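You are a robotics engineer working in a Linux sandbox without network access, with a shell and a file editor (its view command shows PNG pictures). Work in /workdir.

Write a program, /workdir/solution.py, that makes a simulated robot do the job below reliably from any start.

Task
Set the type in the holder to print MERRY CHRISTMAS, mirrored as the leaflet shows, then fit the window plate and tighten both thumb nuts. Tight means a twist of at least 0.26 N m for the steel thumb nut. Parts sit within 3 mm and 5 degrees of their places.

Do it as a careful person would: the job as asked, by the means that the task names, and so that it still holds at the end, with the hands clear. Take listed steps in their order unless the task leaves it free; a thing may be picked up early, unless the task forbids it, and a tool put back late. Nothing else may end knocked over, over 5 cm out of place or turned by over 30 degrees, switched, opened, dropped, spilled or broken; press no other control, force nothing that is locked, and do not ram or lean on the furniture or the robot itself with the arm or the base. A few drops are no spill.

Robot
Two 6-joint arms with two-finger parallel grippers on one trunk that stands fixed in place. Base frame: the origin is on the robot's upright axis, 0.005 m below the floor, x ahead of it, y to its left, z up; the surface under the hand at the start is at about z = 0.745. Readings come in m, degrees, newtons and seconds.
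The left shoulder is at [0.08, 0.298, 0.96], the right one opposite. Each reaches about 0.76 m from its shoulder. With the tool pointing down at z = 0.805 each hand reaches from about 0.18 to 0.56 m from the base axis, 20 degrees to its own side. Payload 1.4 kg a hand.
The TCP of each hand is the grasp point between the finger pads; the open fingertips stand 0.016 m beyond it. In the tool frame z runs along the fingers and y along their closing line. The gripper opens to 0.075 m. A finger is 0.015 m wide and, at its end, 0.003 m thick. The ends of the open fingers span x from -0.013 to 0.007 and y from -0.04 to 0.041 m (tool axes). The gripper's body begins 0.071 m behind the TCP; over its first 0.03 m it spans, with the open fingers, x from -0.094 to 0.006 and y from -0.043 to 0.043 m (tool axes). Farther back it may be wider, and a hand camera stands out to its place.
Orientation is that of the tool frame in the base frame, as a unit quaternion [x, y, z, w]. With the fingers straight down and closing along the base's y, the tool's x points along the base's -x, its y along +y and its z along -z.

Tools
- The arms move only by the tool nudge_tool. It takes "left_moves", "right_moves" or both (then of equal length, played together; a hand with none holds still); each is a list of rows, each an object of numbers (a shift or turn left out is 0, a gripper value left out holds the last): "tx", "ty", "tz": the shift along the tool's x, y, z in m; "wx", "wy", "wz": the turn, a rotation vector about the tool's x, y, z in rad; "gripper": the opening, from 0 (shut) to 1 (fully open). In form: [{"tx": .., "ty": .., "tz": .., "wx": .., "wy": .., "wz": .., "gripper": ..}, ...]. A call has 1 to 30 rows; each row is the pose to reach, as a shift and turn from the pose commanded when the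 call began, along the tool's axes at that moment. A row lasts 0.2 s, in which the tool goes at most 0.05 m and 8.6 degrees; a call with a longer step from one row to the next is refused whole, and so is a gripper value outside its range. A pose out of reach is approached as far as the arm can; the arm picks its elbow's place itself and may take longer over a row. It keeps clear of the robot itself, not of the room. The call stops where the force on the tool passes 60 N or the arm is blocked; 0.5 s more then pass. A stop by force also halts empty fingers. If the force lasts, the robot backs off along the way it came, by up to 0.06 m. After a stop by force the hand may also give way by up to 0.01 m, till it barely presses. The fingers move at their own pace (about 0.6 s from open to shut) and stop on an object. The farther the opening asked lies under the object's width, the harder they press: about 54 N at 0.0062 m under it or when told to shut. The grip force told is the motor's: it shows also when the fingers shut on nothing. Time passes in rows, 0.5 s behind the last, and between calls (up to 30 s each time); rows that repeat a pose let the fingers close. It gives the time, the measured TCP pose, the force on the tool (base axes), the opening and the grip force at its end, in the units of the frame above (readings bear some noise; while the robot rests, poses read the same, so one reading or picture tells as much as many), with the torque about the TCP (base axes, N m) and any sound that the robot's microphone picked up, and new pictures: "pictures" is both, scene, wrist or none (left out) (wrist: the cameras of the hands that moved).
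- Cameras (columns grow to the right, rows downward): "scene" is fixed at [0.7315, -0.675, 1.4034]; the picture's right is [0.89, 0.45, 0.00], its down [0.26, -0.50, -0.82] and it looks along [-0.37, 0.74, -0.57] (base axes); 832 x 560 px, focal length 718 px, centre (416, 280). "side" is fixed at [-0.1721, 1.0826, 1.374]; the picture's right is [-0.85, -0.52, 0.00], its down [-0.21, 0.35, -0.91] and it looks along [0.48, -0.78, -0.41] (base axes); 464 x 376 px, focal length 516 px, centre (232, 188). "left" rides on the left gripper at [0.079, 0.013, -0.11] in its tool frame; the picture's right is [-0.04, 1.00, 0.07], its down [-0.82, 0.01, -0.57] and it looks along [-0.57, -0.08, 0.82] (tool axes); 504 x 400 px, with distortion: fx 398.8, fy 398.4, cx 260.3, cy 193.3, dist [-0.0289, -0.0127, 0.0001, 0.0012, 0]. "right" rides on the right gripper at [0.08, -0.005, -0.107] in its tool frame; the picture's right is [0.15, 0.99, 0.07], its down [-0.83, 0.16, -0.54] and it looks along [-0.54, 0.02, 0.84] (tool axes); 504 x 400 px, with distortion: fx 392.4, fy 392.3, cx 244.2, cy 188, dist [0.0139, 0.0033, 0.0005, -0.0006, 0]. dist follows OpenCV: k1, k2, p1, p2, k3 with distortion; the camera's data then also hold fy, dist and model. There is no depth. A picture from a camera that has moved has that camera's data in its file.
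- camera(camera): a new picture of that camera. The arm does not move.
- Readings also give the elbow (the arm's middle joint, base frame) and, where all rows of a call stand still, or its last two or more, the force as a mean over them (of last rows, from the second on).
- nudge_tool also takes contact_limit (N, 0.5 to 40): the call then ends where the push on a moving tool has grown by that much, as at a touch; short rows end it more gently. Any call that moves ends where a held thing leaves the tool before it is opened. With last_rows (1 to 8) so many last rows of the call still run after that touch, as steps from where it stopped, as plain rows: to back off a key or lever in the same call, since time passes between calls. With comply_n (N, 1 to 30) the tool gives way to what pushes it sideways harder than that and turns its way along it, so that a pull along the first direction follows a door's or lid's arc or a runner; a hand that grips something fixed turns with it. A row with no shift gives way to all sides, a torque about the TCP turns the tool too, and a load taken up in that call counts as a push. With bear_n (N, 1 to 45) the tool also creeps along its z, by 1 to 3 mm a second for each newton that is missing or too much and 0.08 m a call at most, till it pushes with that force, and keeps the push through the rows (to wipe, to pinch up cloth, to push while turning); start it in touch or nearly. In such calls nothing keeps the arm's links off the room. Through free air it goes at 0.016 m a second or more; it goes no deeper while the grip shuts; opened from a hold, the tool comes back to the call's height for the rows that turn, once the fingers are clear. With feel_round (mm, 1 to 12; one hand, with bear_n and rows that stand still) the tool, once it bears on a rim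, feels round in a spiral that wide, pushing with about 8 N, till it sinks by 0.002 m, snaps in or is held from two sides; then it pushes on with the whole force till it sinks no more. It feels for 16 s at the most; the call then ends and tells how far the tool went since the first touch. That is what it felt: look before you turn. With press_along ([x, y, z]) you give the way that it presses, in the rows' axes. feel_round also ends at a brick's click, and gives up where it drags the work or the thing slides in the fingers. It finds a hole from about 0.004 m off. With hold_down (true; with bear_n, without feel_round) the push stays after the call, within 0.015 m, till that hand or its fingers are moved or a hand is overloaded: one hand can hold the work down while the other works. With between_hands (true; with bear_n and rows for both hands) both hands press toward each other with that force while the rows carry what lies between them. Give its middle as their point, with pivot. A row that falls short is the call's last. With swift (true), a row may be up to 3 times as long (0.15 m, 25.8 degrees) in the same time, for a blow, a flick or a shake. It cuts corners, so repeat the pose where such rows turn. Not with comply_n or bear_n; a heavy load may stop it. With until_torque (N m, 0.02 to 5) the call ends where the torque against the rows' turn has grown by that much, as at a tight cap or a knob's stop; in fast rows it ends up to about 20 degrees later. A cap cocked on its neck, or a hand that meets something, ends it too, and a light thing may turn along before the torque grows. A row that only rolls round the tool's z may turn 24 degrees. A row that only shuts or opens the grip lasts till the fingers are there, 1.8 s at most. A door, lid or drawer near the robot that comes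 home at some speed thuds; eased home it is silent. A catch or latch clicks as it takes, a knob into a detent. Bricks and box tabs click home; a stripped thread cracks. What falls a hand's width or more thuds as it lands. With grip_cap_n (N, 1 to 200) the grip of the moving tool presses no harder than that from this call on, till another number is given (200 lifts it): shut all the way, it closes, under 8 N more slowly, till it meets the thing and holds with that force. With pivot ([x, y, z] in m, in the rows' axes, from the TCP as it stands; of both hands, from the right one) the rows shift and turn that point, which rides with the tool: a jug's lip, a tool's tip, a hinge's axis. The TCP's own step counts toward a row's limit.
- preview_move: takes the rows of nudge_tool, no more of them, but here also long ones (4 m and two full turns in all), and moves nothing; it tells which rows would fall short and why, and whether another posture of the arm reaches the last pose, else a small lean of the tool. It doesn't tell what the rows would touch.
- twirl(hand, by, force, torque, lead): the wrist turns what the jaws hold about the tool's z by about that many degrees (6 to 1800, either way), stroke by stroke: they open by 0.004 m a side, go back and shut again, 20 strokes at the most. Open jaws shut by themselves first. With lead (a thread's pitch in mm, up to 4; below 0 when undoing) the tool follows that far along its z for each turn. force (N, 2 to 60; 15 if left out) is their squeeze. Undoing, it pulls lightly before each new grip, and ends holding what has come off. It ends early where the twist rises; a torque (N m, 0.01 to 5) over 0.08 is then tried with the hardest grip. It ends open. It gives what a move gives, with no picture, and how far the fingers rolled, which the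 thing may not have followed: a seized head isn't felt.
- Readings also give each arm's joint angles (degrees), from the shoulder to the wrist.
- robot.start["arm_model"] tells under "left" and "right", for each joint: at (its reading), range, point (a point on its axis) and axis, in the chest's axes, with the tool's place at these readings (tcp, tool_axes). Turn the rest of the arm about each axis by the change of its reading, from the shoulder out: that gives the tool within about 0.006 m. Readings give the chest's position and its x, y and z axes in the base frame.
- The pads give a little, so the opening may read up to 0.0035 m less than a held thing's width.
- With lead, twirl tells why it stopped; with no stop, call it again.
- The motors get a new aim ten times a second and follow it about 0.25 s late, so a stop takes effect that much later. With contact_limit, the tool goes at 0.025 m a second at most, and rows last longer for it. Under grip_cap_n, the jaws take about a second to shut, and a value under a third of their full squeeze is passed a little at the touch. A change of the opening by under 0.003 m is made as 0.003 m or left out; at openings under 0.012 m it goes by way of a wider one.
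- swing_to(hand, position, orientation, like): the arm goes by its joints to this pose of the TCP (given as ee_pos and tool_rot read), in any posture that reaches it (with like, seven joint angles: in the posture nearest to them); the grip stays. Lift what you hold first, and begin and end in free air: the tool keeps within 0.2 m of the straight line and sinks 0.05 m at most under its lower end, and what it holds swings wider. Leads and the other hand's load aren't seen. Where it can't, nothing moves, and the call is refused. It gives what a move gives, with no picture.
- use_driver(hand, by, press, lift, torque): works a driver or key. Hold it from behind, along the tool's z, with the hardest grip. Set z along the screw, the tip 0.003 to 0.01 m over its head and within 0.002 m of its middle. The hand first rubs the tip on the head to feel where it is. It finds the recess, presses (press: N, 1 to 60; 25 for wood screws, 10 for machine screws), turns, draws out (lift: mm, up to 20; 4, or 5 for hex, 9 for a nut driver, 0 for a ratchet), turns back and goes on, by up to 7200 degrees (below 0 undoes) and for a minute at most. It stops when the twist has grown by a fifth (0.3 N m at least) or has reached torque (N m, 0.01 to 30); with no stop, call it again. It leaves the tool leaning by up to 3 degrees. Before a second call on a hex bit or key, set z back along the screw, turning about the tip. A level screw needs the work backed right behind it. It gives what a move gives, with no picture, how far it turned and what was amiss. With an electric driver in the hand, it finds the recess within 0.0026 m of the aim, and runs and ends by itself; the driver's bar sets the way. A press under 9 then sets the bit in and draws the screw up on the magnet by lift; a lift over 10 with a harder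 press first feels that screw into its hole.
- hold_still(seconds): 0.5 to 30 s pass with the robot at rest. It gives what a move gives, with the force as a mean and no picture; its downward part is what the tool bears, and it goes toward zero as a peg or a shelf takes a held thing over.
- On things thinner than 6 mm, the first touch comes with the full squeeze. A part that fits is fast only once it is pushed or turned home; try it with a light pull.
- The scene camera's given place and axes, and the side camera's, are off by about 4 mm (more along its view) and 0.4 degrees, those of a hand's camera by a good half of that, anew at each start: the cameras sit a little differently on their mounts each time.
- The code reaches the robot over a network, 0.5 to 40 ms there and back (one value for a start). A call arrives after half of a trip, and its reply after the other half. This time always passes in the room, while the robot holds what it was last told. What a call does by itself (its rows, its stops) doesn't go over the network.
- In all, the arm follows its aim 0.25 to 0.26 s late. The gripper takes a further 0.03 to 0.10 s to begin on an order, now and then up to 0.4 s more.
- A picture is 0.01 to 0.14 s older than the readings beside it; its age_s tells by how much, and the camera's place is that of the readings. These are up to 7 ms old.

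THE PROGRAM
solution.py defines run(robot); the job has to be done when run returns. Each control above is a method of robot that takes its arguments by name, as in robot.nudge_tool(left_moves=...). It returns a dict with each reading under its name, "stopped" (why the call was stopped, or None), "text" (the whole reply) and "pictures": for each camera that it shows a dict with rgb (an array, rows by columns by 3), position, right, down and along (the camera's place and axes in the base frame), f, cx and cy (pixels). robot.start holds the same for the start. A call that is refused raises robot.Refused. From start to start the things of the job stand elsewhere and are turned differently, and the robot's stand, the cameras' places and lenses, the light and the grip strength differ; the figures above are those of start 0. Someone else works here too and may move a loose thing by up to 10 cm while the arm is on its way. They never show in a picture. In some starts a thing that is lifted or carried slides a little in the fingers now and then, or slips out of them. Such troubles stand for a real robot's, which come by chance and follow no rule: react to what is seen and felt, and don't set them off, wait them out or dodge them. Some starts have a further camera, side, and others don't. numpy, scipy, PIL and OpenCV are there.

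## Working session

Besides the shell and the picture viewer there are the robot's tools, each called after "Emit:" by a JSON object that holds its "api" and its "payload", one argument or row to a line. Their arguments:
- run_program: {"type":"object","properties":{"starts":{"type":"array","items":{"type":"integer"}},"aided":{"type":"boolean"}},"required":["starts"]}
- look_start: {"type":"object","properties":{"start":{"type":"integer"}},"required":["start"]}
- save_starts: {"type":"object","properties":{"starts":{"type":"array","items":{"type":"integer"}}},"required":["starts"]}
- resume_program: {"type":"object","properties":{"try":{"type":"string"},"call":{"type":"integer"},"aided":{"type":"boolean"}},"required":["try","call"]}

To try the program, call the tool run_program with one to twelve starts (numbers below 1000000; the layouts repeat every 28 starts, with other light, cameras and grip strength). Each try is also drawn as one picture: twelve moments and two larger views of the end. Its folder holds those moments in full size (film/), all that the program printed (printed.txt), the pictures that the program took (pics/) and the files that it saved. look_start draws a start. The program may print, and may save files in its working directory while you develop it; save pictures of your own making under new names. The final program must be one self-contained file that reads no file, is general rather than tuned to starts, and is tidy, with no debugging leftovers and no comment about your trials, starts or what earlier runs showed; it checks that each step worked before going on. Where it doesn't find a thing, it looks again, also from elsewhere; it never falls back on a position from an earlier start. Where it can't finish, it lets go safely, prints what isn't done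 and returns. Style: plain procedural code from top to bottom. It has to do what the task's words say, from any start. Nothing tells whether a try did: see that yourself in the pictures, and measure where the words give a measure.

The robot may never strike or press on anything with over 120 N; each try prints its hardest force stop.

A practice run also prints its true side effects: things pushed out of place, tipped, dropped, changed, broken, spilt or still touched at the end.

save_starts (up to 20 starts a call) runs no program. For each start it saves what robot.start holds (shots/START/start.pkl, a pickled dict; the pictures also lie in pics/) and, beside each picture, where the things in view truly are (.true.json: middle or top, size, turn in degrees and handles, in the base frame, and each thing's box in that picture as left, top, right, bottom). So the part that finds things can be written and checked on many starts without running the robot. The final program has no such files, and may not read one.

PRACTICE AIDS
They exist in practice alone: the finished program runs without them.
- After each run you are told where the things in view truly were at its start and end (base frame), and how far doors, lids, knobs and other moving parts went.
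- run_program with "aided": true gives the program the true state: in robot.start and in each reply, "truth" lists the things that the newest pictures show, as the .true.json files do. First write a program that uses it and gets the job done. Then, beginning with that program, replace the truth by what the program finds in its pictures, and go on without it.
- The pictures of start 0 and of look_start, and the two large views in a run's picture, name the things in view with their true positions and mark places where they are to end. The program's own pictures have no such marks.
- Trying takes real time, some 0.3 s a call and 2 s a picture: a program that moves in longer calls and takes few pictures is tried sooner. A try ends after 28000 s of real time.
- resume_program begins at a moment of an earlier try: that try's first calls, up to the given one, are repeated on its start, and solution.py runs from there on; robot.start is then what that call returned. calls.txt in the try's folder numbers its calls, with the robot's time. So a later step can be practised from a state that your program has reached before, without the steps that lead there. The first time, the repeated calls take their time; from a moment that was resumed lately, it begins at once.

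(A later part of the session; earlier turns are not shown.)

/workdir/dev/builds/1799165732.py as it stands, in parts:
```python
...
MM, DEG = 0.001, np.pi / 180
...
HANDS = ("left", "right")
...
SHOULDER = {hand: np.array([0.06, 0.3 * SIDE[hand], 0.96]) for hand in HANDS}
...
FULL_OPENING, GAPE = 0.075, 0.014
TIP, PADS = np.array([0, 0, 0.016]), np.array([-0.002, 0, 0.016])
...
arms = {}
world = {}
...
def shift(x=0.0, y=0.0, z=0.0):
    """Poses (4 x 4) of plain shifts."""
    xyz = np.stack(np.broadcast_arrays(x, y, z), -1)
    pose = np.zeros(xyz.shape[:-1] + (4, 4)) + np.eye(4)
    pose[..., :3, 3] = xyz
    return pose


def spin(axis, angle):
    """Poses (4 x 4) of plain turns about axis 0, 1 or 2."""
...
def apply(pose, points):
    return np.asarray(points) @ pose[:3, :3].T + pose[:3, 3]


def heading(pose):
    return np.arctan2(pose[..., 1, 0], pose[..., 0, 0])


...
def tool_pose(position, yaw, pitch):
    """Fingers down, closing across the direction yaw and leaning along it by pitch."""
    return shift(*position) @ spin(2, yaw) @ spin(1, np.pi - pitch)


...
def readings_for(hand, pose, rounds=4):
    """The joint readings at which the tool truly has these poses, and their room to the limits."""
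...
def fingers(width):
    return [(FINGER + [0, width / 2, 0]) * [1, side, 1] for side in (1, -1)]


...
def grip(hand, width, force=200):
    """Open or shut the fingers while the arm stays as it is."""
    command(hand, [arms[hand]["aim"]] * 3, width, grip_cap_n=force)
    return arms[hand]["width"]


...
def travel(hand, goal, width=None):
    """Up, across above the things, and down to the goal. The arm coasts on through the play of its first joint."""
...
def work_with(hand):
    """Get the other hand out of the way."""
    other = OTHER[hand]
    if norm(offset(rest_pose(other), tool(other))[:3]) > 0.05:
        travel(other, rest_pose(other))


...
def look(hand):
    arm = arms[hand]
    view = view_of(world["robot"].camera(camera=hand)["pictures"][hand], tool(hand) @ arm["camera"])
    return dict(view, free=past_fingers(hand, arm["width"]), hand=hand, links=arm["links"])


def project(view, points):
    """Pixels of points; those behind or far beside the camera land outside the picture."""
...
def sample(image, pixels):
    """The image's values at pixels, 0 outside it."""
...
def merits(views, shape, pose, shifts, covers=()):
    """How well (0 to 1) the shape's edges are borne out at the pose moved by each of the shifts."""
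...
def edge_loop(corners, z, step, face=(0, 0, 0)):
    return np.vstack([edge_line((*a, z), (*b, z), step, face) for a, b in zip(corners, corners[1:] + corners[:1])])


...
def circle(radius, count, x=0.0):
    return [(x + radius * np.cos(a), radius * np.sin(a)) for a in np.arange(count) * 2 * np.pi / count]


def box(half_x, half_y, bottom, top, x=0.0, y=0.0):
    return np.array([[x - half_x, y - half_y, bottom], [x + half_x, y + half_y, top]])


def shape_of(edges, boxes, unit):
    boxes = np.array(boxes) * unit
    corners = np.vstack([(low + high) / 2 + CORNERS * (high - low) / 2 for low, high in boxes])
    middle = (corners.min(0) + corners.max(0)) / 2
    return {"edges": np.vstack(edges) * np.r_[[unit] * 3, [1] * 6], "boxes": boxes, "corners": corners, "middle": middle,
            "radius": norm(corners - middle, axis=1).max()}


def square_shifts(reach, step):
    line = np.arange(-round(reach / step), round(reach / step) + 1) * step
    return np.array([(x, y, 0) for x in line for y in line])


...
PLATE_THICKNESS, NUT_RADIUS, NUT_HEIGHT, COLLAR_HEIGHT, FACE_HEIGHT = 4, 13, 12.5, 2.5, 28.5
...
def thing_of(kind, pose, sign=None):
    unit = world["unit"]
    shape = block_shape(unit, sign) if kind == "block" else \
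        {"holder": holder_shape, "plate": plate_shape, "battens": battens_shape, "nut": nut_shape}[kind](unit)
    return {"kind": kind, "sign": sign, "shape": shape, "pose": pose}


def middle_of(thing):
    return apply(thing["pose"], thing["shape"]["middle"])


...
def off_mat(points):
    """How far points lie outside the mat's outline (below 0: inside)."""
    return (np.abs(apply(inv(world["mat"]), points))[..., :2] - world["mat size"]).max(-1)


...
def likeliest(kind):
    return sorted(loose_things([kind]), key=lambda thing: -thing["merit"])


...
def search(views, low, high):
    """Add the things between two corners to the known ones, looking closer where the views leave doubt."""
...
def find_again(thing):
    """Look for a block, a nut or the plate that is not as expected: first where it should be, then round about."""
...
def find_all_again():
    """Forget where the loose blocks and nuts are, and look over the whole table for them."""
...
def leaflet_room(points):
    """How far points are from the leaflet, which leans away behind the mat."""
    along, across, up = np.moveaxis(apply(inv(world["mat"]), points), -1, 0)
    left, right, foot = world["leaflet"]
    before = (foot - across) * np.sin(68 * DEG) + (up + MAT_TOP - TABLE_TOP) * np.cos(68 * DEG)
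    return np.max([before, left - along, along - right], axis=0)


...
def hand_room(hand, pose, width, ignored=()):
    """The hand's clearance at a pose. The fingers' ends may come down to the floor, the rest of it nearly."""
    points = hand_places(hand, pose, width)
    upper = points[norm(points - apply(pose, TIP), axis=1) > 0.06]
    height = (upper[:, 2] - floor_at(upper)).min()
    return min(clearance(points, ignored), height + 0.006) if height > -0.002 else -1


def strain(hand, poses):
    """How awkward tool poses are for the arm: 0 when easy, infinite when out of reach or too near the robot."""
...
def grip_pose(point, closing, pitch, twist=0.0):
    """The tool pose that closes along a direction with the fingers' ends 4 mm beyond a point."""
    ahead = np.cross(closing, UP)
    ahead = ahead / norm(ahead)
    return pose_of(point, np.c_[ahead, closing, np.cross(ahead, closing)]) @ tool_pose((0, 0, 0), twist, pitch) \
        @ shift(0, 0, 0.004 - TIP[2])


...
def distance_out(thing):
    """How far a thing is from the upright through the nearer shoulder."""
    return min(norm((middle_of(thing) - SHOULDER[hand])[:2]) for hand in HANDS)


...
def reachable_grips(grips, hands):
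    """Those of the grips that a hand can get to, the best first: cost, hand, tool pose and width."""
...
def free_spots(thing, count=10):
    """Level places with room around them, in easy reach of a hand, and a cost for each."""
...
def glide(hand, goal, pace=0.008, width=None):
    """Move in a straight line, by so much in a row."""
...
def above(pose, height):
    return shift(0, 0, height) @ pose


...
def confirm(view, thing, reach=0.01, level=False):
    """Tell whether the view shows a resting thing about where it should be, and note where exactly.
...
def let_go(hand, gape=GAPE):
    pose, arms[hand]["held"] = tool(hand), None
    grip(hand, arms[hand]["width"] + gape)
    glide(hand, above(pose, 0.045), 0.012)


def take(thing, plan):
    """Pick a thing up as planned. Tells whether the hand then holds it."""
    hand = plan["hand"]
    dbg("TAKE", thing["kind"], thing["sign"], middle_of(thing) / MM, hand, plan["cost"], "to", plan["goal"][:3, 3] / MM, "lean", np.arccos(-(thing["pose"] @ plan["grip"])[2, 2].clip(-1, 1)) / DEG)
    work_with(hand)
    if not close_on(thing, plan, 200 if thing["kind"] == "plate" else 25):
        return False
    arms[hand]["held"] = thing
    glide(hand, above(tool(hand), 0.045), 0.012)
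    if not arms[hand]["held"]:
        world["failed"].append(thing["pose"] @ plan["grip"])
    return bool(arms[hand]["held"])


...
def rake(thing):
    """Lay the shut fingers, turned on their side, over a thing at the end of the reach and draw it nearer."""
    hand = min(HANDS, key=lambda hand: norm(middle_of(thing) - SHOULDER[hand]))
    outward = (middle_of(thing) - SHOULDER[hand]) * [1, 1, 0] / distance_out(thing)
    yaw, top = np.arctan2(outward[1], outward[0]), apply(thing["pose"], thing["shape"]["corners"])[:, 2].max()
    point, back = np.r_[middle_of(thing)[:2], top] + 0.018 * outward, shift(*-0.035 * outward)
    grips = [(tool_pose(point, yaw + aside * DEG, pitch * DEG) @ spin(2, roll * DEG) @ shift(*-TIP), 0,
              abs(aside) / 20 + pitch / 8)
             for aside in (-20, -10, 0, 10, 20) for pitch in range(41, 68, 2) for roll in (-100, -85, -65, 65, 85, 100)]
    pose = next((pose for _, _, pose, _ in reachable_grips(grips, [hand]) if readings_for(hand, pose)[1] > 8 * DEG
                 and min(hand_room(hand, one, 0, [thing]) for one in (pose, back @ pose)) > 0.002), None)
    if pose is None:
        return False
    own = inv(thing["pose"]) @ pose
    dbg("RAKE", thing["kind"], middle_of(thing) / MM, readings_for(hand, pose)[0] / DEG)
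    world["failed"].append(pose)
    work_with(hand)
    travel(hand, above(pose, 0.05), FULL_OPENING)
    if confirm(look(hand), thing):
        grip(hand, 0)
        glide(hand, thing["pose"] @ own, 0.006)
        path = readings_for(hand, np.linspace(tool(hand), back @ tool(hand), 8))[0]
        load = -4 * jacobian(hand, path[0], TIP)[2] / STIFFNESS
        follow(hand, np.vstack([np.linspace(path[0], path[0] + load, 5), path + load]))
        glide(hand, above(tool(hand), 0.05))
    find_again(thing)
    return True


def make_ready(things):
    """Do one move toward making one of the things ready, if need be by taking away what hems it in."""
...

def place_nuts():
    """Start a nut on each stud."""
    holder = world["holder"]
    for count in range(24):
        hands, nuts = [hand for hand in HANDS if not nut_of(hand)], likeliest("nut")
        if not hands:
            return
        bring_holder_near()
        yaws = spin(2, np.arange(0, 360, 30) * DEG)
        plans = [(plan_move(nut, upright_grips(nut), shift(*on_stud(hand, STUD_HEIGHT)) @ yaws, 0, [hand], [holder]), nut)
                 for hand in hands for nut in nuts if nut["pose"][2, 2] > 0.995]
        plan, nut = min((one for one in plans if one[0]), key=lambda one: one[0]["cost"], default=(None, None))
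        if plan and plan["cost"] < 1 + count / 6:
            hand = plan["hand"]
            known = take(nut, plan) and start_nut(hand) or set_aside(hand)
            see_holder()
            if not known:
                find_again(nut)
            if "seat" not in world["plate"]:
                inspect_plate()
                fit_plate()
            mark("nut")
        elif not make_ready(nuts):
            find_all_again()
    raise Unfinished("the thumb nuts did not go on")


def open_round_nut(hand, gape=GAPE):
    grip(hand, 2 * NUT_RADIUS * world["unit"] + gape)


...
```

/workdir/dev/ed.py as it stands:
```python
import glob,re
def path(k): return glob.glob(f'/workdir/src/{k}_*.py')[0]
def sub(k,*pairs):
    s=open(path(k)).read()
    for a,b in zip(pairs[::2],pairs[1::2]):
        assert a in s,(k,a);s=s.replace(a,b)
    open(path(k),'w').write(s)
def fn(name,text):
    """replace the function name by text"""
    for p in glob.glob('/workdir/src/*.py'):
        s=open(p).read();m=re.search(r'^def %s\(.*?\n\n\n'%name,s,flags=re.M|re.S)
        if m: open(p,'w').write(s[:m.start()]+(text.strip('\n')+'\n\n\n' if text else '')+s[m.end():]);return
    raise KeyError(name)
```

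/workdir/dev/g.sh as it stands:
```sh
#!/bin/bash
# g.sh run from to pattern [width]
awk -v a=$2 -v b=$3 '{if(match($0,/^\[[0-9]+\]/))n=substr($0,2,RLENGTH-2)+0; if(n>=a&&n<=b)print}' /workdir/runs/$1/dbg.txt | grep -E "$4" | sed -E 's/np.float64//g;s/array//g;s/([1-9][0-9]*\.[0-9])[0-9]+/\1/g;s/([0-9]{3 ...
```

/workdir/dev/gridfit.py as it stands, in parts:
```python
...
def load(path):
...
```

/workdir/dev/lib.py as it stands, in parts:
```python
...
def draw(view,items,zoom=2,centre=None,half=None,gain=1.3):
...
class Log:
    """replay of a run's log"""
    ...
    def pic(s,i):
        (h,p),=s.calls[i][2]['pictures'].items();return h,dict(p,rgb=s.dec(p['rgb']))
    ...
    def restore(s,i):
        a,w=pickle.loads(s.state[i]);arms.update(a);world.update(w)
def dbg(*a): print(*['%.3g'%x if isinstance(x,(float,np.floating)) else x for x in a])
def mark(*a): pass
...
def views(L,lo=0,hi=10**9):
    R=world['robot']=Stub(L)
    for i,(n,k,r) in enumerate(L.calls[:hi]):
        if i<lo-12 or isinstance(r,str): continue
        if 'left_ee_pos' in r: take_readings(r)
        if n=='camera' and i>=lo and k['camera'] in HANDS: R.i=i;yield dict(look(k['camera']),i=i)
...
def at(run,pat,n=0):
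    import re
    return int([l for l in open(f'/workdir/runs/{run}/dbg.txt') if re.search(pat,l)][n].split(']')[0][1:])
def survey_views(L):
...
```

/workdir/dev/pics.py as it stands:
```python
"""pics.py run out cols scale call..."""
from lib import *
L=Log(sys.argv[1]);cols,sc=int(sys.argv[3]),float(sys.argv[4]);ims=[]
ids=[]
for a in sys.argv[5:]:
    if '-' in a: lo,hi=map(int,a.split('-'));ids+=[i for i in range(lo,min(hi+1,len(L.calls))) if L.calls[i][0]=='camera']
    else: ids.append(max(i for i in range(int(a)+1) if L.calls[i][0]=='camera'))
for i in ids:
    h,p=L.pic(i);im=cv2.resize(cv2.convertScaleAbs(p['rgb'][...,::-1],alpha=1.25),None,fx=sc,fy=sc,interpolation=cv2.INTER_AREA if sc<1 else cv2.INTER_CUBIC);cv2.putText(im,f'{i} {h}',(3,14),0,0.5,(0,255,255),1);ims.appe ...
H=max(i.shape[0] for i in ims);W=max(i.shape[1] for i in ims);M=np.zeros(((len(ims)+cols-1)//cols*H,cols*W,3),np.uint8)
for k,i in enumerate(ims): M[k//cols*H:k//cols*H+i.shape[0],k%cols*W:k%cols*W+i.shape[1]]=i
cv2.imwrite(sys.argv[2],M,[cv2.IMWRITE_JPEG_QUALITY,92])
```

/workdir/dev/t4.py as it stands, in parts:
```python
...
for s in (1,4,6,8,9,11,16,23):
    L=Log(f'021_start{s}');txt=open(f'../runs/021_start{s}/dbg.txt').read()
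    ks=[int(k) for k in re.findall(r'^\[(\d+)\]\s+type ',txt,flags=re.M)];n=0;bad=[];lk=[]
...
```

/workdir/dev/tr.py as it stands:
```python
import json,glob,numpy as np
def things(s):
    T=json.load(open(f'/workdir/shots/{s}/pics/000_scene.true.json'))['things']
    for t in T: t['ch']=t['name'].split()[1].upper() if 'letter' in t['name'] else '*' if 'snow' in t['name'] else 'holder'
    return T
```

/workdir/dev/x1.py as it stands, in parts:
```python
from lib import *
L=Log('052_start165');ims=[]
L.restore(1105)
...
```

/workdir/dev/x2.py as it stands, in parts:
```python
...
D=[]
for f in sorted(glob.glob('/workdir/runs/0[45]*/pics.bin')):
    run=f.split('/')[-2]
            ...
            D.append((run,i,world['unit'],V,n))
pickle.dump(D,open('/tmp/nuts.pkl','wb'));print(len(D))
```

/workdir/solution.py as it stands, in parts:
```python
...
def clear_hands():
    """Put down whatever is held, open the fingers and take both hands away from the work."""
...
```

View /tmp/a.png

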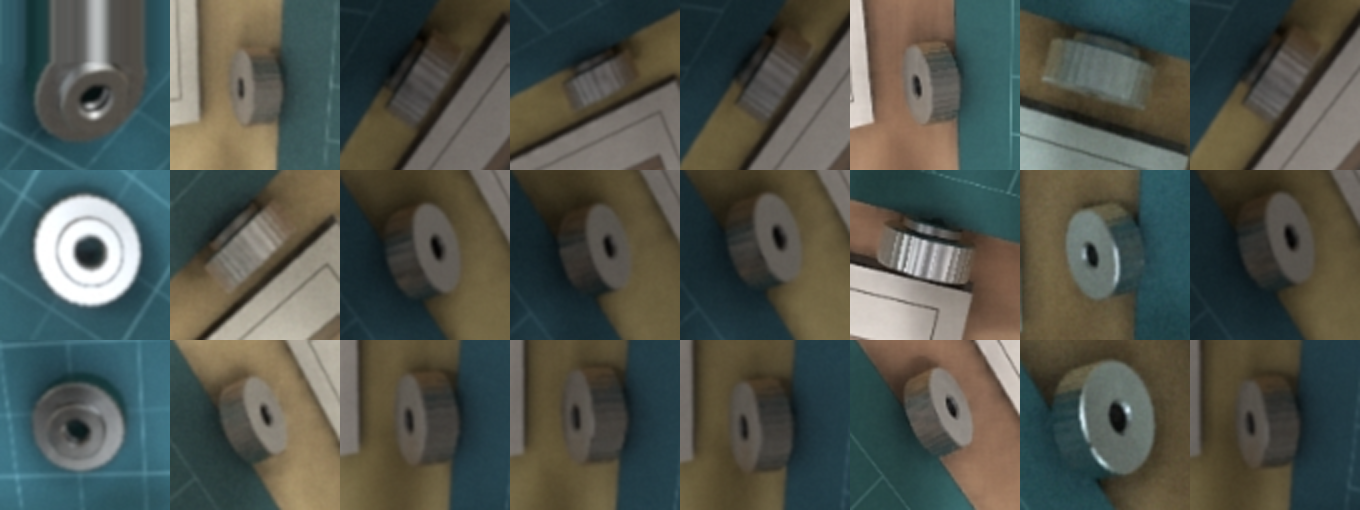

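```bash
cd /workdir/dev; cat > x3.py <<'E'
from lib import *
D=pickle.load(open('/tmp/nuts.pkl','rb'))
L=Log('052_start165')
L.restore(1105);nut=likeliest('nut')[0];V=[v for v in views(L,1105,1108)];confirm(V[0],nut);D.append(('x',1106,world['unit'],V,dict(nut)))
L.restore(1119);nut=likeliest('nut')[0]
for v in views(L,1117,1122): confirm(v,nut);D.append(('x',v['i'],world['unit'],[v],dict(nut)))
def collar(V,n,u,r):
    rim=shape_of([edge_loop(circle(r,24),NUT_HEIGHT,9)],[box(1,1,0,1)],u);o=[]
    hole = dict(n["shape"], edges=n["shape"]["edges"][n["shape"]["edges"][:, 8] > 0]);S=square_shifts(0.004, 0.0003)
    for v in V:
        s=S[merits([v],hole,n['pose'],S).argmax()]
        o.append(merits([v],rim,n['pose'],s+square_shifts(0.0006,0.0003)).max())
    return np.array(o)
R=[]
for run,i,u,V,n in D:
    if n['pose'][2,2]<0.99: continue
    if run=='x' or (run=='052_start165' and i==1105): print(run,i,*[(r,collar(V,n,u,r)) for r in (6.5,7,7.5,8,8.5)])
    R.append((np.mean(collar(V,n,u,7.5)),run,i,collar(V,n,u,7.5),n['merit'],V,n))
R.sort(key=lambda r:-r[0]);ims=[]
for r in R[:14]: print(*r[:5])
print(np.percentile([r[0] for r in R],(10,50,80,90)))
for r in [r for r in R if r[1]!='x'][:8]:
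    ims.append(np.vstack([draw(v,[],2,middle_of(r[6]),42,1.0) for v in r[5]]))
cv2.imwrite('/tmp/a.png',np.hstack(ims))
E
python x3.py
```

```text
  confirm nut 0.711 [-1.41 -0.65 -1.15 -0.01 -0.01 -0.  ]
  confirm nut 0.686 [ 0.02  0.   -0.02 -0.    0.01 -0.  ]
  confirm nut 0.571 [ 1.   -0.18  0.48 -0.    0.02  0.  ]
052_start165 1105 (6.5, array([0.36, 0.58, 0.28])) (7, array([0.33, 0.77, 0.27])) (7.5, array([0.39, 0.75, 0.31])) (8, array([0.37, 0.71, 0.4 ])) (8.5, array([0.27, 0.75, 0.48]))
x 1106 (6.5, array([0.44])) (7, array([0.45])) (7.5, array([0.36])) (8, array([0.38])) (8.5, array([0.31]))
x 1118 (6.5, array([0.39])) (7, array([0.4])) (7.5, array([0.42])) (8, array([0.43])) (8.5, array([0.43]))
x 1120 (6.5, array([0.5])) (7, array([0.46])) (7.5, array([0.49])) (8, array([0.51])) (8.5, array([0.46]))
0.4922790238351533 x 1120 [0.49] 0.7413672050760826
0.48146796948982007 052_start165 1105 [0.39 0.75 0.31] 0.8175159712969247
0.4194127429615368 x 1118 [0.42] 0.7413672050760826
0.3842325282819343 046_start106 91 [0.26 0.57 0.31] 0.588791185240022
0.35824782920606213 x 1106 [0.36] 0.7413672050760826
0.20445241771563136 048_start132 138 [0.12 0.35 0.15] 0.7713200969080771
0.18922942756402372 052_start160 975 [0.11 0.36 0.11] 0.7576715931955061
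0.18452846040629378 052_start160 151 [0.32 0.11 0.12] 0.7692034868356574
0.18304474125004777 048_start112 152 [0.37 0.12 0.06] 0.6846216217733768
0.17016624260430388 047_start84 1415 [0.16 0.05 0.3 ] 0.6826898672817143
0.1659869139242654 052_start160 1008 [0.09 0.34 0.06] 0.8165658702417371
0.1598243723915081 047_start84 1196 [0.14 0.03 0.31] 0.6713039530363276
0.15563192993703515 047_start84 1123 [0.29 0.11 0.07] 0.6894562606173461
0.15314192558177797 050_start140 140 [0.14 0.29 0.03] 0.7366812100974462
[0.05 0.08 0.12 0.16]
```

```bash
cd /workdir/dev; cat > x4.py <<'E'
from lib import *
import re
def collar(v,n,r):
    u=world['unit']
    rim=shape_of([edge_loop(circle(r,24),NUT_HEIGHT,9)],[box(1,1,0,1)],u)
    hole = dict(n["shape"], edges=n["shape"]["edges"][n["shape"]["edges"][:, 8] > 0]);S=square_shifts(0.002, 0.0003)
    s=S[merits([v],hole,n['pose'],S).argmax()]
    return merits([v],rim,n['pose'],s+square_shifts(0.0006,0.0003)).max(),merits([v],rim,n['pose'],square_shifts(0.0012,0.0003)).max()
R=[]
for f in sorted(glob.glob('/workdir/runs/0[45]*/pics.bin')):
    run=f.split('/')[-2]
    if run<'045': continue
    try: L=Log(run)
    except Exception as e: print(run,e);continue
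    if not L.state: continue
    for l in open(f'/workdir/runs/{run}/dbg.txt'):
        if re.search(r"TAKE nut.*lean 0",l):
            i=int(l.split(']')[0][1:]);m=re.search(r"None \[([^\]]*)\]",l);c=np.array([float(x) for x in m.group(1).split()])*MM
            L.restore(max([k for k in L.state if k<=i] or [min(L.state)]))
            v=next(views(L,i,i+9),None)
            if not v: continue
            n=thing_of('nut',None);n['pose']=shift(*c-n['shape']['middle']);world['things']=[n]
            _d=dbg
            import lib;lib.dbg=lambda *a:0
            if confirm(v,n): R.append((collar(v,n,7),run,i,draw(v,[],2,middle_of(n),42,1.0)))
R.sort(key=lambda r:-r[0][1]);print(len(R))
for r in R[:8]: print(np.array(r[0]),*r[1:3])
print(np.percentile([r[0] for r in R],(10,50,80,90,98),axis=0))
cv2.imwrite('/tmp/a.png',np.vstack([np.hstack([r[3] for r in R[k:k+8]]) for k in (0,40,len(R)-8)]))
E
python x4.py
```

```text
56
[0.46 0.44] 052_start165 1119
[0.19 0.25] 050_start143 867
[0.23 0.25] 045_start103 981
[0.1  0.21] 047_start85 971
[0.08 0.2 ] 050_start141 1120
[0.18 0.19] 050_start139 941
[0.12 0.19] 045_start111 1218
[0.12 0.18] 050_start141 1167
[[0.04 0.08]
 [0.07 0.12]
 [0.11 0.16]
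 [0.13 0.19]
 [0.23 0.25]]
```

View /tmp/a.png

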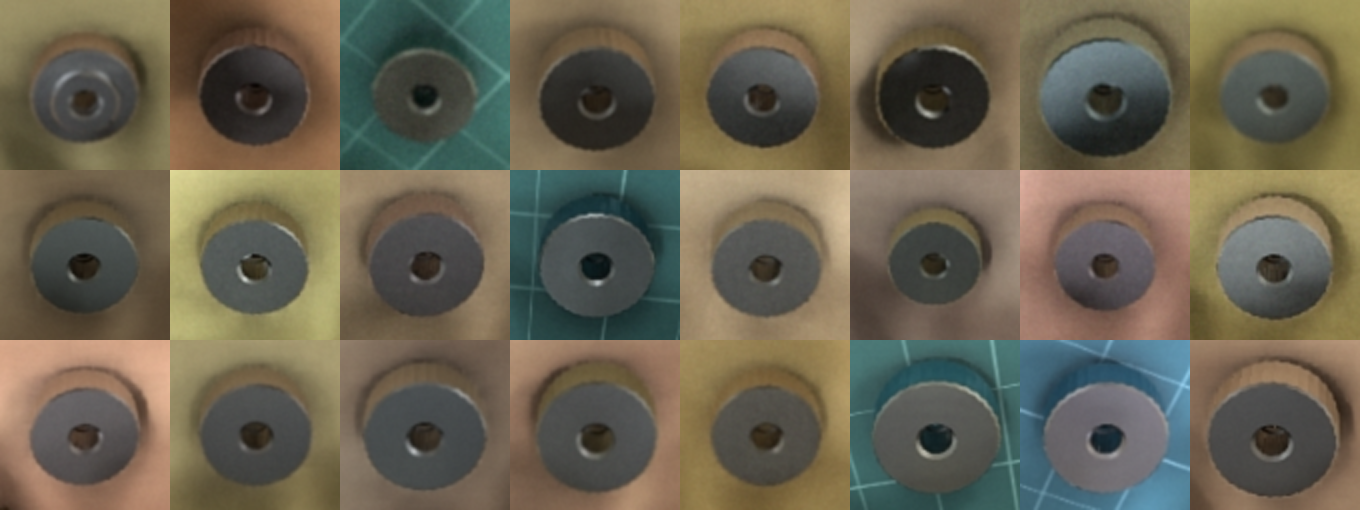

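```bash
cd /workdir/dev; python - <<'E'
s=open('x4.py').read()
a=s.index('def collar');b=s.index('R=[]')
s=s[:a]+'''def collar(v,n,r):
    u=world['unit'];o=[]
    for lo,hi in ((6,10.1),(6,9.6),(5.5,10.1),(6.5,10.1)):
        rings=np.array([[(x,y,NUT_HEIGHT) for x,y in circle(radius,72)] for radius in np.arange(lo,hi,0.5)])*u
        light=np.sqrt(sample(v['rgb'],project(v,apply(n['pose'],rings))).mean(-1)+10)
        light=cv2.blur(light,(5,1))
        o.append(np.abs(light[4:]+light[:-4]-2*light[2:-2]).mean())
    return o
'''+s[b:]
s=s.replace('TAKE nut.*lean 0','TAKE nut.*lean ([0-9]|[12][0-9])(\\.|$)')
open('x4.py','w').write(s)
E
python x4.py
```

```text
88
[0.86 0.95 0.95 0.7 ] 046_start106 91
[0.59 0.69 0.58 0.51] 052_start165 1105
[0.61 0.66 0.64 0.5 ] 052_start165 1119
[0.1  0.11 0.11 0.1 ] 047_start100 774
[0.11 0.1  0.11 0.11] 045_start111 1218
[0.1 0.1 0.1 0.1] 050_start139 941
[0.1 0.1 0.1 0.1] 047_start89 1037
[0.09 0.09 0.09 0.09] 047_start89 992
[[0.04 0.04 0.04 0.04]
 [0.05 0.05 0.06 0.05]
 [0.07 0.07 0.07 0.07]
 [0.09 0.09 0.09 0.09]
 [0.59 0.67 0.59 0.51]]
```

```bash
cd /workdir/dev; grep -n "def set_aside" -A22 ../src/*.py | cut -d- -f3- ; grep -n "def tool_pose" -A6 ../src/b*.py; python - <<'E'
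from ed import *
sub('n','''def place_nuts():''','''def lies_collar_up(nut, plan):
    """Look at a nut from above: its top is smooth unless it lies the wrong way up."""
    work_with(plan["hand"])
    travel(plan["hand"], above(nut["pose"] @ plan["grip"], 0.07), FULL_OPENING)
    view = look(plan["hand"])
    if not confirm(view, nut):
        return False
    rings = np.array([[(x, y, NUT_HEIGHT) for x, y in circle(radius, 72)] for radius in np.arange(6, 10, 0.5)])
    light = sample(view["rgb"], project(view, apply(nut["pose"], rings * world["unit"]))).mean(-1)
    light = cv2.blur(np.sqrt(light + 10), (5, 1))
    dbg("  collar", np.abs(light[4:] + light[:-4] - 2 * light[2:-2]).mean())
    return np.abs(light[4:] + light[:-4] - 2 * light[2:-2]).mean() > 0.27


def turn_over(nut):
    """Give a nut two quarter turns; between them it stands on its rim between the fingers. Tells whether there was room."""
    radius, point = NUT_RADIUS * world["unit"], apply(nut["pose"], (0, 0, 0.008))
    sweeps = [np.array([grip_pose(point, spin(2, yaw * DEG)[:3, 1], pitch * DEG) for pitch in (-33, 10, 52)])
              for yaw in range(0, 360, 10)]
    options = [(strain(hand, sweep).sum(), hand, sweep) for hand in HANDS for sweep in sweeps]
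    options = [(cost, hand, sweep) for cost, hand, sweep in options
               if cost < 5 and all(hand_room(hand, pose, 2 * radius + GAPE, [nut]) > 0.005 for pose in sweep)]
    if not options:
        return False
    _, hand, (back, _, forth) = min(options, key=lambda option: option[0])
    if take(nut, {"hand": hand, "grip": inv(nut["pose"]) @ back, "width": 2 * radius}):
        glide(hand, above(forth, 0.03))
        glide(hand, above(forth, radius - 0.009), 0.004)
        arms[hand]["held"] = None
        open_round_nut(hand, 0.009)
        dbg("  on rim", look(hand) and 0)
        glide(hand, above(back, radius - 0.008))
        dbg("  on rim", look(hand) and 0)
        grip(hand, 0, 25)
        dbg("  regripped", arms[hand]["width"] / MM)
        for pose in (above(back, 0.03), above(forth, 0.03), forth):
            glide(hand, pose, 0.006)
        let_go(hand)
    find_again(nut)
    mark("turned")
    return True


def place_nuts():''','''        if plan and plan["cost"] < 1 + count / 6:
            hand = plan["hand"]
''','''        if not plan or plan["cost"] > 1 + count / 6:
            if not make_ready(nuts):
                find_all_again()
        elif count < 16 and lies_collar_up(nut, plan):
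            if not turn_over(nut):
                make_ready([nut])
        else:
            hand = plan["hand"]
''','''            mark("nut")
        elif not make_ready(nuts):
            find_all_again()
''','''            mark("nut")
''')
sub('j','hand, plan["cost"], "to", plan["goal"][:3, 3] / MM,','hand, plan.get("cost"), "to", plan.get("goal", thing["pose"])[:3, 3] / MM,')
E
cat > x5.py <<'E'
from lib import *
import lib
def fake(nut,plan): R.append(plan);return False
lib.take=fake;lib.find_again=lambda n:0
for s in range(159,169):
    L=Log(f'052_start{s}');L.restore(at(L.run,'MARK fitting the plate'));nut=likeliest('nut')[0];o=[]
    spots,costs=free_spots(nut)
    for k in np.argsort(costs)[:6]:
        R=[];nut['pose']=shift(*spots[k]);t=time.time()
        if turn_over(nut):
            p=nut['pose']@R[0]['grip'];o.append('%s%.1f/%.0f'%(R[0]['hand'][0],strain(R[0]['hand'],p),heading(p)/DEG))
        else: o.append('NO%s'%(spots[k]/MM).round())
    print(s,*o,'%.1fs'%(time.time()-t))
print(readings_for(R[0]['hand'],np.array([p,p@spin(1,85*DEG),p@spin(1,-85*DEG)]))[0]/DEG)
E
python x5.py
```

```text
../src/l_type.py:149:def set_aside(hand):
    """Put down what the hand holds, on a free spot. Tells whether it is then seen there."""
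    thing = arms[hand]["held"]
    if not thing:
        return False
    goals, costs = plate_stages(thing) if thing["kind"] == "plate" else spot_poses(thing, held_pose(hand))
    costs = costs + strain(hand, goals @ inv(arms[hand]["hold"]))
    return put_down(hand, goals[costs.argmin()])


def set_block(block, slot, plan):
    """Take a block to its slot. If it does not go in, it is put aside and the slot is looked into."""
    hand = plan["hand"]
    if take(block, plan):
        for bias in np.array([(0, 0), (0, -1), (1.2, 1.2), (-1.2, -2)]) * MM:
            if not arms[hand]["held"] or insert(hand, slot, bias):
                break
    refused, lost = bool(arms[hand]["held"]), "seat" not in block and not set_aside(hand)
    inspect_type()
    if lost:
        find_again(block)
    if refused:
        look_closely((world["holder"]["pose"] @ slot_seat(slot))[:3, 3] + 0.012 * UP)
59:def tool_pose(position, yaw, pitch):
60-    """Fingers down, closing across the direction yaw and leaning along it by pitch."""
61-    return shift(*position) @ spin(2, yaw) @ spin(1, np.pi - pitch)
62-
63-
64-# ---------------------------------------------------------------- the arms' kinematics
65-
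159 r0.5/-100 l1.0/90 l0.0/100 l0.1/-80 l0.0/100 l0.0/-110 0.1s
160 l0.1/-130 l0.0/120 l0.0/-120 l0.0/-130 l0.1/-150 l0.0/130 0.1s
161 l0.0/-90 l0.1/-130 l0.1/110 l0.0/-120 l0.0/-110 l0.0/-110 0.1s
162 l0.1/90 l0.1/-130 l0.0/-130 l0.0/-120 l0.0/-140 l0.0/130 0.1s
163 l0.0/-90 l0.0/-110 l0.1/-130 l0.0/130 l0.0/-130 l0.0/160 0.1s
164 l0.1/-130 l0.0/120 l0.0/-120 l0.0/150 l0.1/170 l0.0/-160 0.1s
165 r0.7/-100 l1.1/80 l0.2/90 l0.0/100 l0.1/90 l0.1/90 0.1s
166 l0.1/-130 l0.0/120 l0.0/-120 l0.0/-110 l0.0/-110 l0.1/170 0.1s
167 r0.4/-100 l1.0/90 l0.0/100 l0.1/-80 l0.0/100 l0.0/-110 0.1s
168 l0.0/-90 l0.0/-110 l0.1/-130 l0.0/130 l0.0/-130 l0.0/160 0.1s
[[  16.53   60.15   -9.46  -20.56   18.42  -30.19]
 [  16.78  131.6   -82.87   76.97   31.32   20.76]
 [  47.72   27.14   54.18 -105.25  -47.32  -55.07]]
```

```bash
cd /workdir/dev; sh g.sh 052_start168 990 1300 "MARK|RAKE|TAKE|inspected.*nut|FIND|centre|gripped" 170; cat > x6.py <<'E'
from lib import *
L=Log('052_start168');L.restore(1014)
thing=max(likeliest('nut'),key=distance_out);print(middle_of(thing)/MM,distance_out(thing),leaflet_room(middle_of(thing)),off_mat(middle_of(thing)))
hand = min(HANDS, key=lambda hand: norm(middle_of(thing) - SHOULDER[hand]))
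outward = (middle_of(thing) - SHOULDER[hand]) * [1, 1, 0] / distance_out(thing)
yaw, top = np.arctan2(outward[1], outward[0]), apply(thing["pose"], thing["shape"]["corners"])[:, 2].max()
print(top)
for beyond in (0.018,0.012,0.006,0):
  for up in (0,0.003):
    point, back = np.r_[middle_of(thing)[:2], top+up] + beyond * outward, shift(*-0.035 * outward)
    grips = [(tool_pose(point, yaw + aside * DEG, pitch * DEG) @ spin(2, roll * DEG) @ shift(*-TIP), (aside,pitch,roll),
              abs(aside) / 20 + pitch / 8)
             for aside in (-20, -10, 0, 10, 20) for pitch in range(41, 76, 2) for roll in (-100, -85, -65, 65, 85, 100)]
    G=reachable_grips(grips,[hand])
    o=[(round(min(hand_room(hand, one, 0, [thing]) for one in (pose, back @ pose))/MM,1),round(readings_for(hand,pose)[1]/DEG),w) for _,_,pose,w in G]
    print(beyond,up,len(G),[ (float(a),b,c) for a,b,c in sorted([x for x in o if x[1]>8])[::-1][:3]],[ (float(a),b,c) for a,b,c in sorted([x for x in o if x[1]>4])[::-1][:2]])
E
python x6.py
```

```text
[995] MARK nut
[995] TAKE nut None [741 -85. 754] right 2.5 to [440 -400 740] lean 56
[1003] centre 0.27 -6.1
[1005] gripped 0 25
[1014] inspected [742 -86.9 760] ('nut', None, (0.67), ([756, -84.2, 745]), (12.7))
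[1014] MARK shunted
[1014] FIND ALL AGAIN
[1097] inspected [736 -80. 760] ('nut', None, (0.68), ([754, -85.1, 748]), (13.4))
[1097] FIND ALL AGAIN
[1178] inspected [736 -84. 760] ('nut', None, (0.68), ([755 , -85. , 746]), (13.0))
[1178] FIND ALL AGAIN
[1271] inspected [736 -84. 760] ('nut', None, (0.66), ([754, -85.7, 748]), (13.4))
[1271] FIND ALL AGAIN
[756.05 -84.23 745.57] 0.7287209708008093 0.010975194558456271 0.012413978962109329
0.7540685121912093
0.018 0 184 [(-1.6, 24, (20, 67, -85)), (-1.7, 22, (20, 65, -85)), (-1.7, 20, (20, 63, -85))] [(-1.6, 24, (20, 67, -85)), (-1.6, 7, (20, 59, -100))]
0.018 0.003 187 [(-0.7, 27, (10, 69, -85)), (-0.7, 25, (10, 67, -85)), (-0.8, 25, (20, 69, -85))] [(-0.7, 27, (10, 69, -85)), (-0.7, 25, (10, 67, -85))]
0.012 0 224 [(3.1, 27, (-10, 67, 65)), (3.1, 10, (-10, 69, -65)), (3.0, 29, (-10, 69, 65))] [(3.1, 27, (-10, 67, 65)), (3.1, 10, (-10, 69, -65))]
0.012 0.003 227 [(4.2, 27, (-10, 67, 65)), (4.2, 26, (-10, 69, 85)), (4.2, 25, (-10, 67, 85))] [(4.2, 27, (-10, 67, 65)), (4.2, 26, (-10, 69, 85))]
0.006 0 258 [(8.5, 29, (-10, 65, 65)), (8.5, 25, (-10, 65, 85)), (8.4, 26, (-10, 63, 65))] [(8.5, 29, (-10, 65, 65)), (8.5, 25, (-10, 65, 85))]
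0.006 0.003 262 [(9.7, 31, (-10, 67, 65)), (9.6, 29, (-10, 65, 65)), (9.6, 25, (-10, 65, 85))] [(9.7, 31, (-10, 67, 65)), (9.6, 29, (-10, 65, 65))]
0 0 301 [(13.9, 31, (-10, 63, 65)), (13.9, 25, (-10, 61, 85)), (13.8, 24, (-10, 59, 85))] [(13.9, 31, (-10, 63, 65)), (13.9, 25, (-10, 61, 85))]
0 0.003 308 [(15.1, 25, (-10, 63, 85)), (15.0, 31, (-10, 63, 65)), (15.0, 25, (-10, 61, 85))] [(15.1, 25, (-10, 63, 85)), (15.0, 31, (-10, 63, 65))]
```

```bash
cd /workdir/dev; python - <<'E'
from ed import *
sub('k','''    point, back = np.r_[middle_of(thing)[:2], top] + 0.018 * outward, shift(*-0.035 * outward)
    grips = [(tool_pose(point, yaw + aside * DEG, pitch * DEG) @ spin(2, roll * DEG) @ shift(*-TIP), 0,
              abs(aside) / 20 + pitch / 8)
''','''    point, back = np.r_[middle_of(thing)[:2], top], shift(*-0.035 * outward)
    grips = [(tool_pose(point + past * MM * outward, yaw + aside * DEG, pitch * DEG) @ spin(2, roll * DEG) @ shift(*-TIP), 0,
              abs(aside) / 20 + pitch / 8 - past / 2) for past in (18, 13, 8)
''')
E
grep -A6 " centre " ../runs/05[02]_*/dbg.txt | grep -E "centre|gripped" | sed 's/..\/runs\///;s/\/dbg.txt//' | cut -c1-70; python pics.py 052_start168 /tmp/a.png 2 1.4 996-1004
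```

```text
050_start140:[646]   centre 0.543 0.207
050_start140-[648]   gripped 17.7 18.1
050_start140:[807]   centre 0.181 5.93
050_start140-[809]   gripped 15.9 16.4
050_start140:[1105]   centre 0.452 0.671
050_start140-[1107]   gripped 23.9 25
050_start142:[1006]   centre 0.464 -0.93
050_start142-[1008]   gripped 19.8 20.1
050_start143:[696]   centre 0.523 1.35
050_start143-[698]   gripped 17.6 23.8
050_start144:[718]   centre 0.557 3.38
050_start144-[721]   gripped 21.3 21.7
050_start145:[879]   centre 0.612 -0.288
050_start145-[881]   gripped 25.7 26.9
050_start146:[958]   centre 0.568 -0.107
050_start146-[960]   gripped 0 26.3
050_start146:[993]   centre 0.304 -4.5
050_start146-[995]   gripped 25.1 26.3
052_start159:[935]   centre 0.555 0.31
052_start159-[937]   gripped 23.9 24.9
052_start160:[725]   centre 0.497 -1.48
052_start160-[728]   gripped 15.7 21.4
052_start160:[1015]   centre 0.563 0.471
052_start160-[1017]   gripped 23.8 24.9
052_start161:[512]   centre 0.501 -1.97
052_start161-[514]   gripped 18.3 18.6
052_start162:[895]   centre 0.536 1.09
052_start162-[897]   gripped 24.8 26.1
052_start164:[542]   centre 0.47 1.44
052_start164-[544]   gripped 20.9 24.2
052_start164:[989]   centre 0.55 -1.39
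052_start164-[991]   gripped 26.4 27.5
052_start166:[526]   centre 0.492 -1.44
052_start166-[528]   gripped 15 15.7
052_start168:[733]   centre 0.534 0.731
052_start168-[735]   gripped 17.8 18.1
052_start168:[1003]   centre 0.278 -6.12
052_start168-[1005]   gripped 0 25
052_start168:[1387]   centre 0.46 -2.01
052_start168-[1389]   gripped 23.8 25
```

View /tmp/a.png

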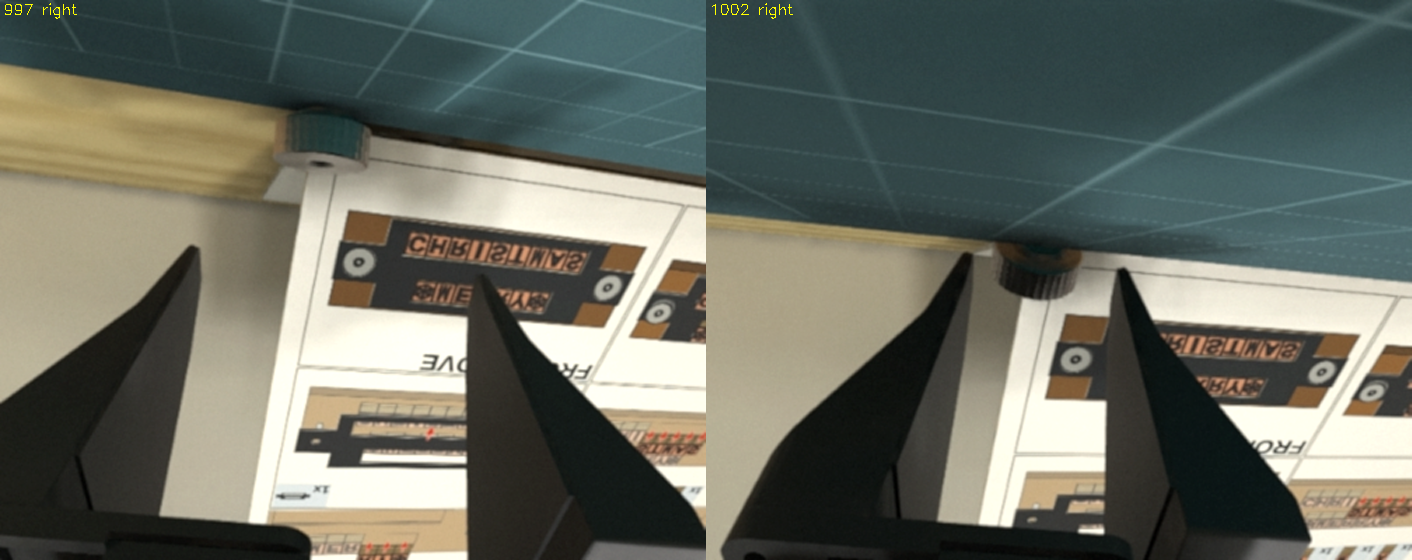

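```bash
cd /workdir/dev; cat > x7.py <<'E'
from lib import *
L=Log('052_start168');ims=[]
a=L.pic(997)[1]['rgb'];b=L.pic(1002)[1]['rgb']
def z(im,x0,y0,x1,y1,k): return cv2.resize(im[y0:y1,x0:x1,::-1],None,fx=k,fy=k,interpolation=cv2.INTER_CUBIC)[::-1,::-1]
cv2.imwrite('/tmp/a.png',z(a,200,120,504,400,4))
E
python x7.py
```

```text
(no output)
```

View /tmp/a.png

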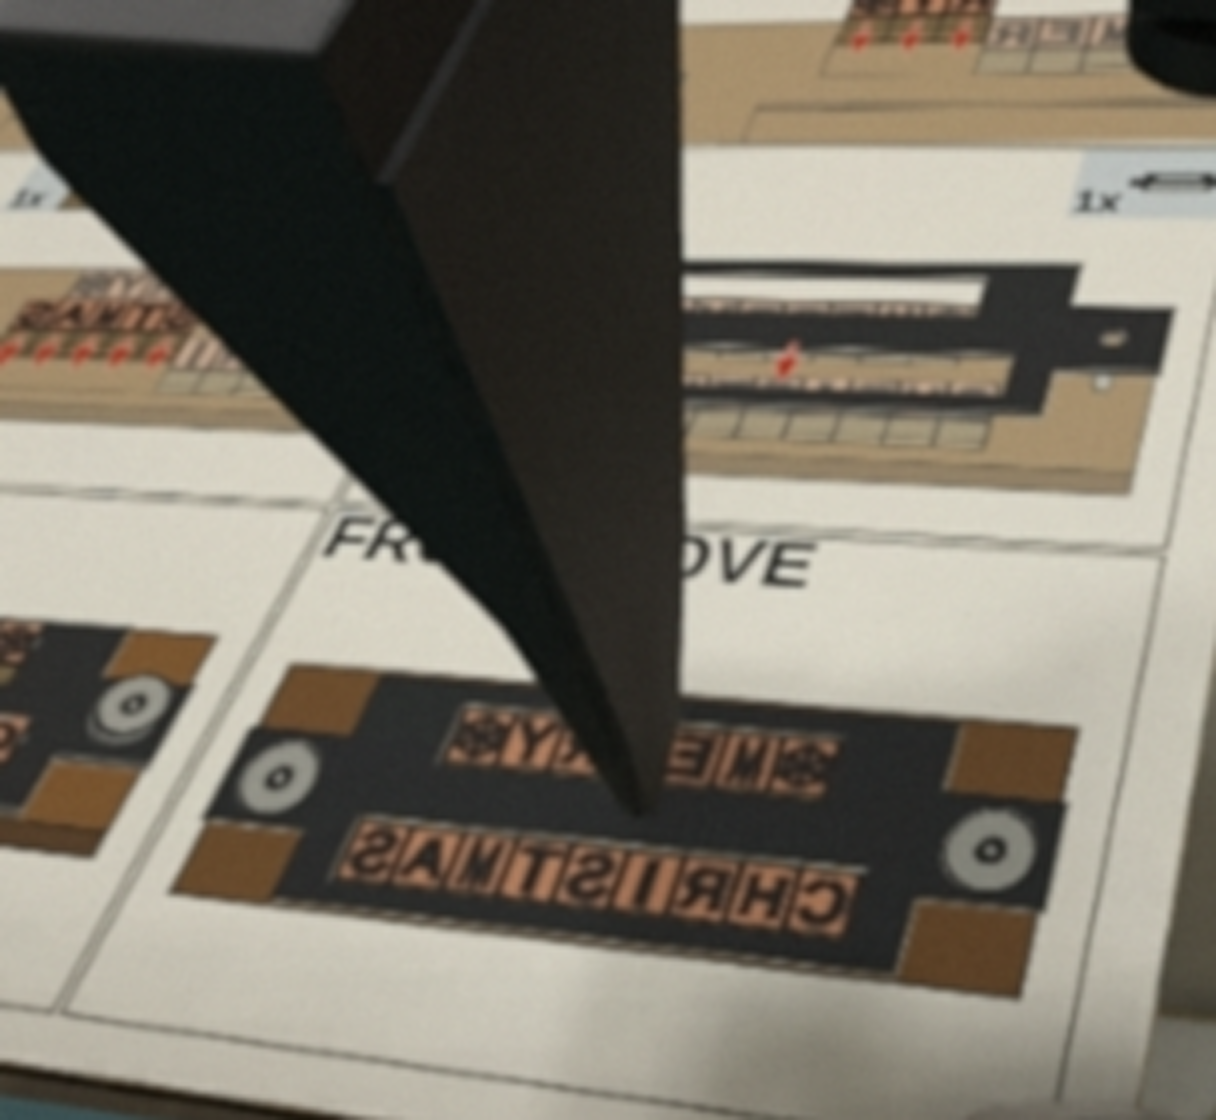

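```bash
cd /workdir; cat > dev/r4.py <<'E'
def run(robot):
    restore(robot)
    place_nuts();clear_hands()
E
python dev/build.py dev/r4.py state=052_start165:1119 state=052_start168:1014; grep -n "def restore" -A14 solution.py | cut -c1-200
```

```text
2778 lines
2731:def restore(robot):
2732-    import pickle,base64,zlib
2733-    S={k:pickle.loads(zlib.decompress(base64.b64decode(v))) for k,v in {'052_start165:1119': b'eJzsnXV8FUfb/oMEf4Aixa0UKVCgpVAkMLgFd2ixCIRAEojhJGiQoDm4BS9W3AODFUKRUipYKRQv0gRvkfJLzs6cPNnk7G723s/7
2734-    r=robot.hold_still(seconds=0.5)
2735-    k=min(S,key=lambda k:sum(norm(forward(h,S[k][0][h]['q'])[:3,3]-r[h+'_ee_pos']) for h in HANDS))
2736-    a,w=S[k];arms.update(a);world.update(w);world['robot']=robot;take_readings(r);return k
2737-
2738-# ---- development logging
2739-import pickle as _pk, time as _tm, traceback as _tb, builtins as _bi
2740-_LOG=[];_STATE={};_TXT=open('dbg.txt','w',buffering=1);_PF=open('pics.bin','wb')
2741-def _put(b):
2742-    o=_PF.tell();_PF.write(b.tobytes());return (o,len(b))
2743-def dbg(*a):
2744-    with np.printoptions(precision=2,suppress=True,linewidth=200):
2745-        _TXT.write('[%d] '%len(_LOG)+' '.join('%.3g'%x if isinstance(x,(float,np.floating)) else str(x) for x in a)+'\n')
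```

Emit:
{"api": "resume_program", "payload": {
  "try": "052_start165",
  "call": 1119,
  "aided": true
}}

```text
start 165: the program ran to its end; ended at 2257 s after 89 calls; force stops 0; side effects: none; picture: runs/053_start165/film.png
truly, at the start (base frame, m): wooden type holder middle [0.467, -0.178, 0.775], turned -85.0 degrees; snowflake type block middle [0.631, 0.061, 0.771], turned 137.0 degrees; letter m type block middle [0.248, -0.256, 0.764], turned -37.0 degrees; letter e type block middle [0.634, -0.024, 0.771], turned -131.0 degrees; letter r type block middle [0.45, 0.186, 0.764], turned 157.0 degrees; letter r type block middle [0.316, -0.239, 0.764], turned 62.0 degrees; letter y type block middle [0.194, -0.414, 0.764], turned 32.0 degrees; snowflake type block middle [0.374, 0.109, 0.758], turned 167.0 degrees; letter c type block middle [0.403, -0.006, 0.771], turned 19.0 degrees; letter h type block middle [0.547, -0.419, 0.771], turned -103.0 degrees; letter r type block middle [0.378, 0.189, 0.764], turned 82.0 degrees; letter i type block middle [0.343, -0.172, 0.764], turned -128.0 degrees; letter s type block middle [0.334, -0.069, 0.764], turned 111.0 degrees; letter t type block middle [0.336, -0.289, 0.764], turned 175.0 degrees; letter m type block middle [0.364, -0.045, 0.758], turned -42.0 degrees; letter a type block middle [0.364, -0.467, 0.771], turned -73.0 degrees
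truly, at the end (base frame, m): wooden type holder middle [0.427, -0.004, 0.775], turned -97.0 degrees; snowflake type block middle [0.441, -0.056, 0.784], turned 83.0 degrees; letter m type block middle [0.411, 0.033, 0.784], turned -97.0 degrees; letter e type block middle [0.445, -0.023, 0.784], turned -97.0 degrees; letter r type block middle [0.449, 0.011, 0.784], turned -97.0 degrees; letter r type block middle [0.447, -0.006, 0.784], turned -97.0 degrees; letter y type block middle [0.451, 0.028, 0.784], turned -97.0 degrees; snowflake type block middle [0.453, 0.044, 0.784], turned 83.0 degrees; letter c type block middle [0.399, -0.068, 0.784], turned -97.0 degrees; letter h type block middle [0.401, -0.052, 0.784], turned -97.0 degrees; letter r type block middle [0.403, -0.036, 0.784], turned -97.0 degrees; letter i type block middle [0.404, -0.019, 0.784], turned -97.0 degrees; letter s type block middle [0.415, 0.066, 0.784], turned -97.0 degrees; letter t type block middle [0.409, 0.017, 0.784], turned -97.0 degrees; letter m type block middle [0.443, -0.04, 0.784], turned -97.0 degrees; letter a type block middle [0.413, 0.05, 0.784], turned -97.0 degrees
real 144 cpu 3 MB 142
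```

```bash
cd /workdir/dev; sh g.sh 053_start165 0 100 "MARK|TAKE|inspected|collar|rim|gripped|sinks|STOP" 150; python pics.py 053_start165 /tmp/a.png 4 0.7 0-50
```

```text
[3] collar 0.54
[3] TAKE nut None [361 340 746] left None to [361 340 740] lean 33
[8] gripped 23.8 25.2
[13] on rim 0
[15] on rim 0
[16] regripped 24.1
[29] inspected [362 340 760] ('nut', None, (0.85), ([355, 340, 746]), (0.02))
[29] MARK turned
[31] collar 0.03
[31] TAKE nut None [357 341 747] left 0.00 to [432 106 784] lean 0.00
[36] gripped 24.1 25.2
[41] sinks [0.73 0.42 4.8]
[49] sinks [-1.1 -0.76 7.8]
[56] sinks [0.76 3.2 8.1]
[60] sinks [-0.19 1.5 7.8]
[67] sinks [-0.01 0.74 7.8]
[74] sinks [0.48 1.0 8.]
[81] sinks [2.0 0.6 0.86]
[86] MARK nut
```

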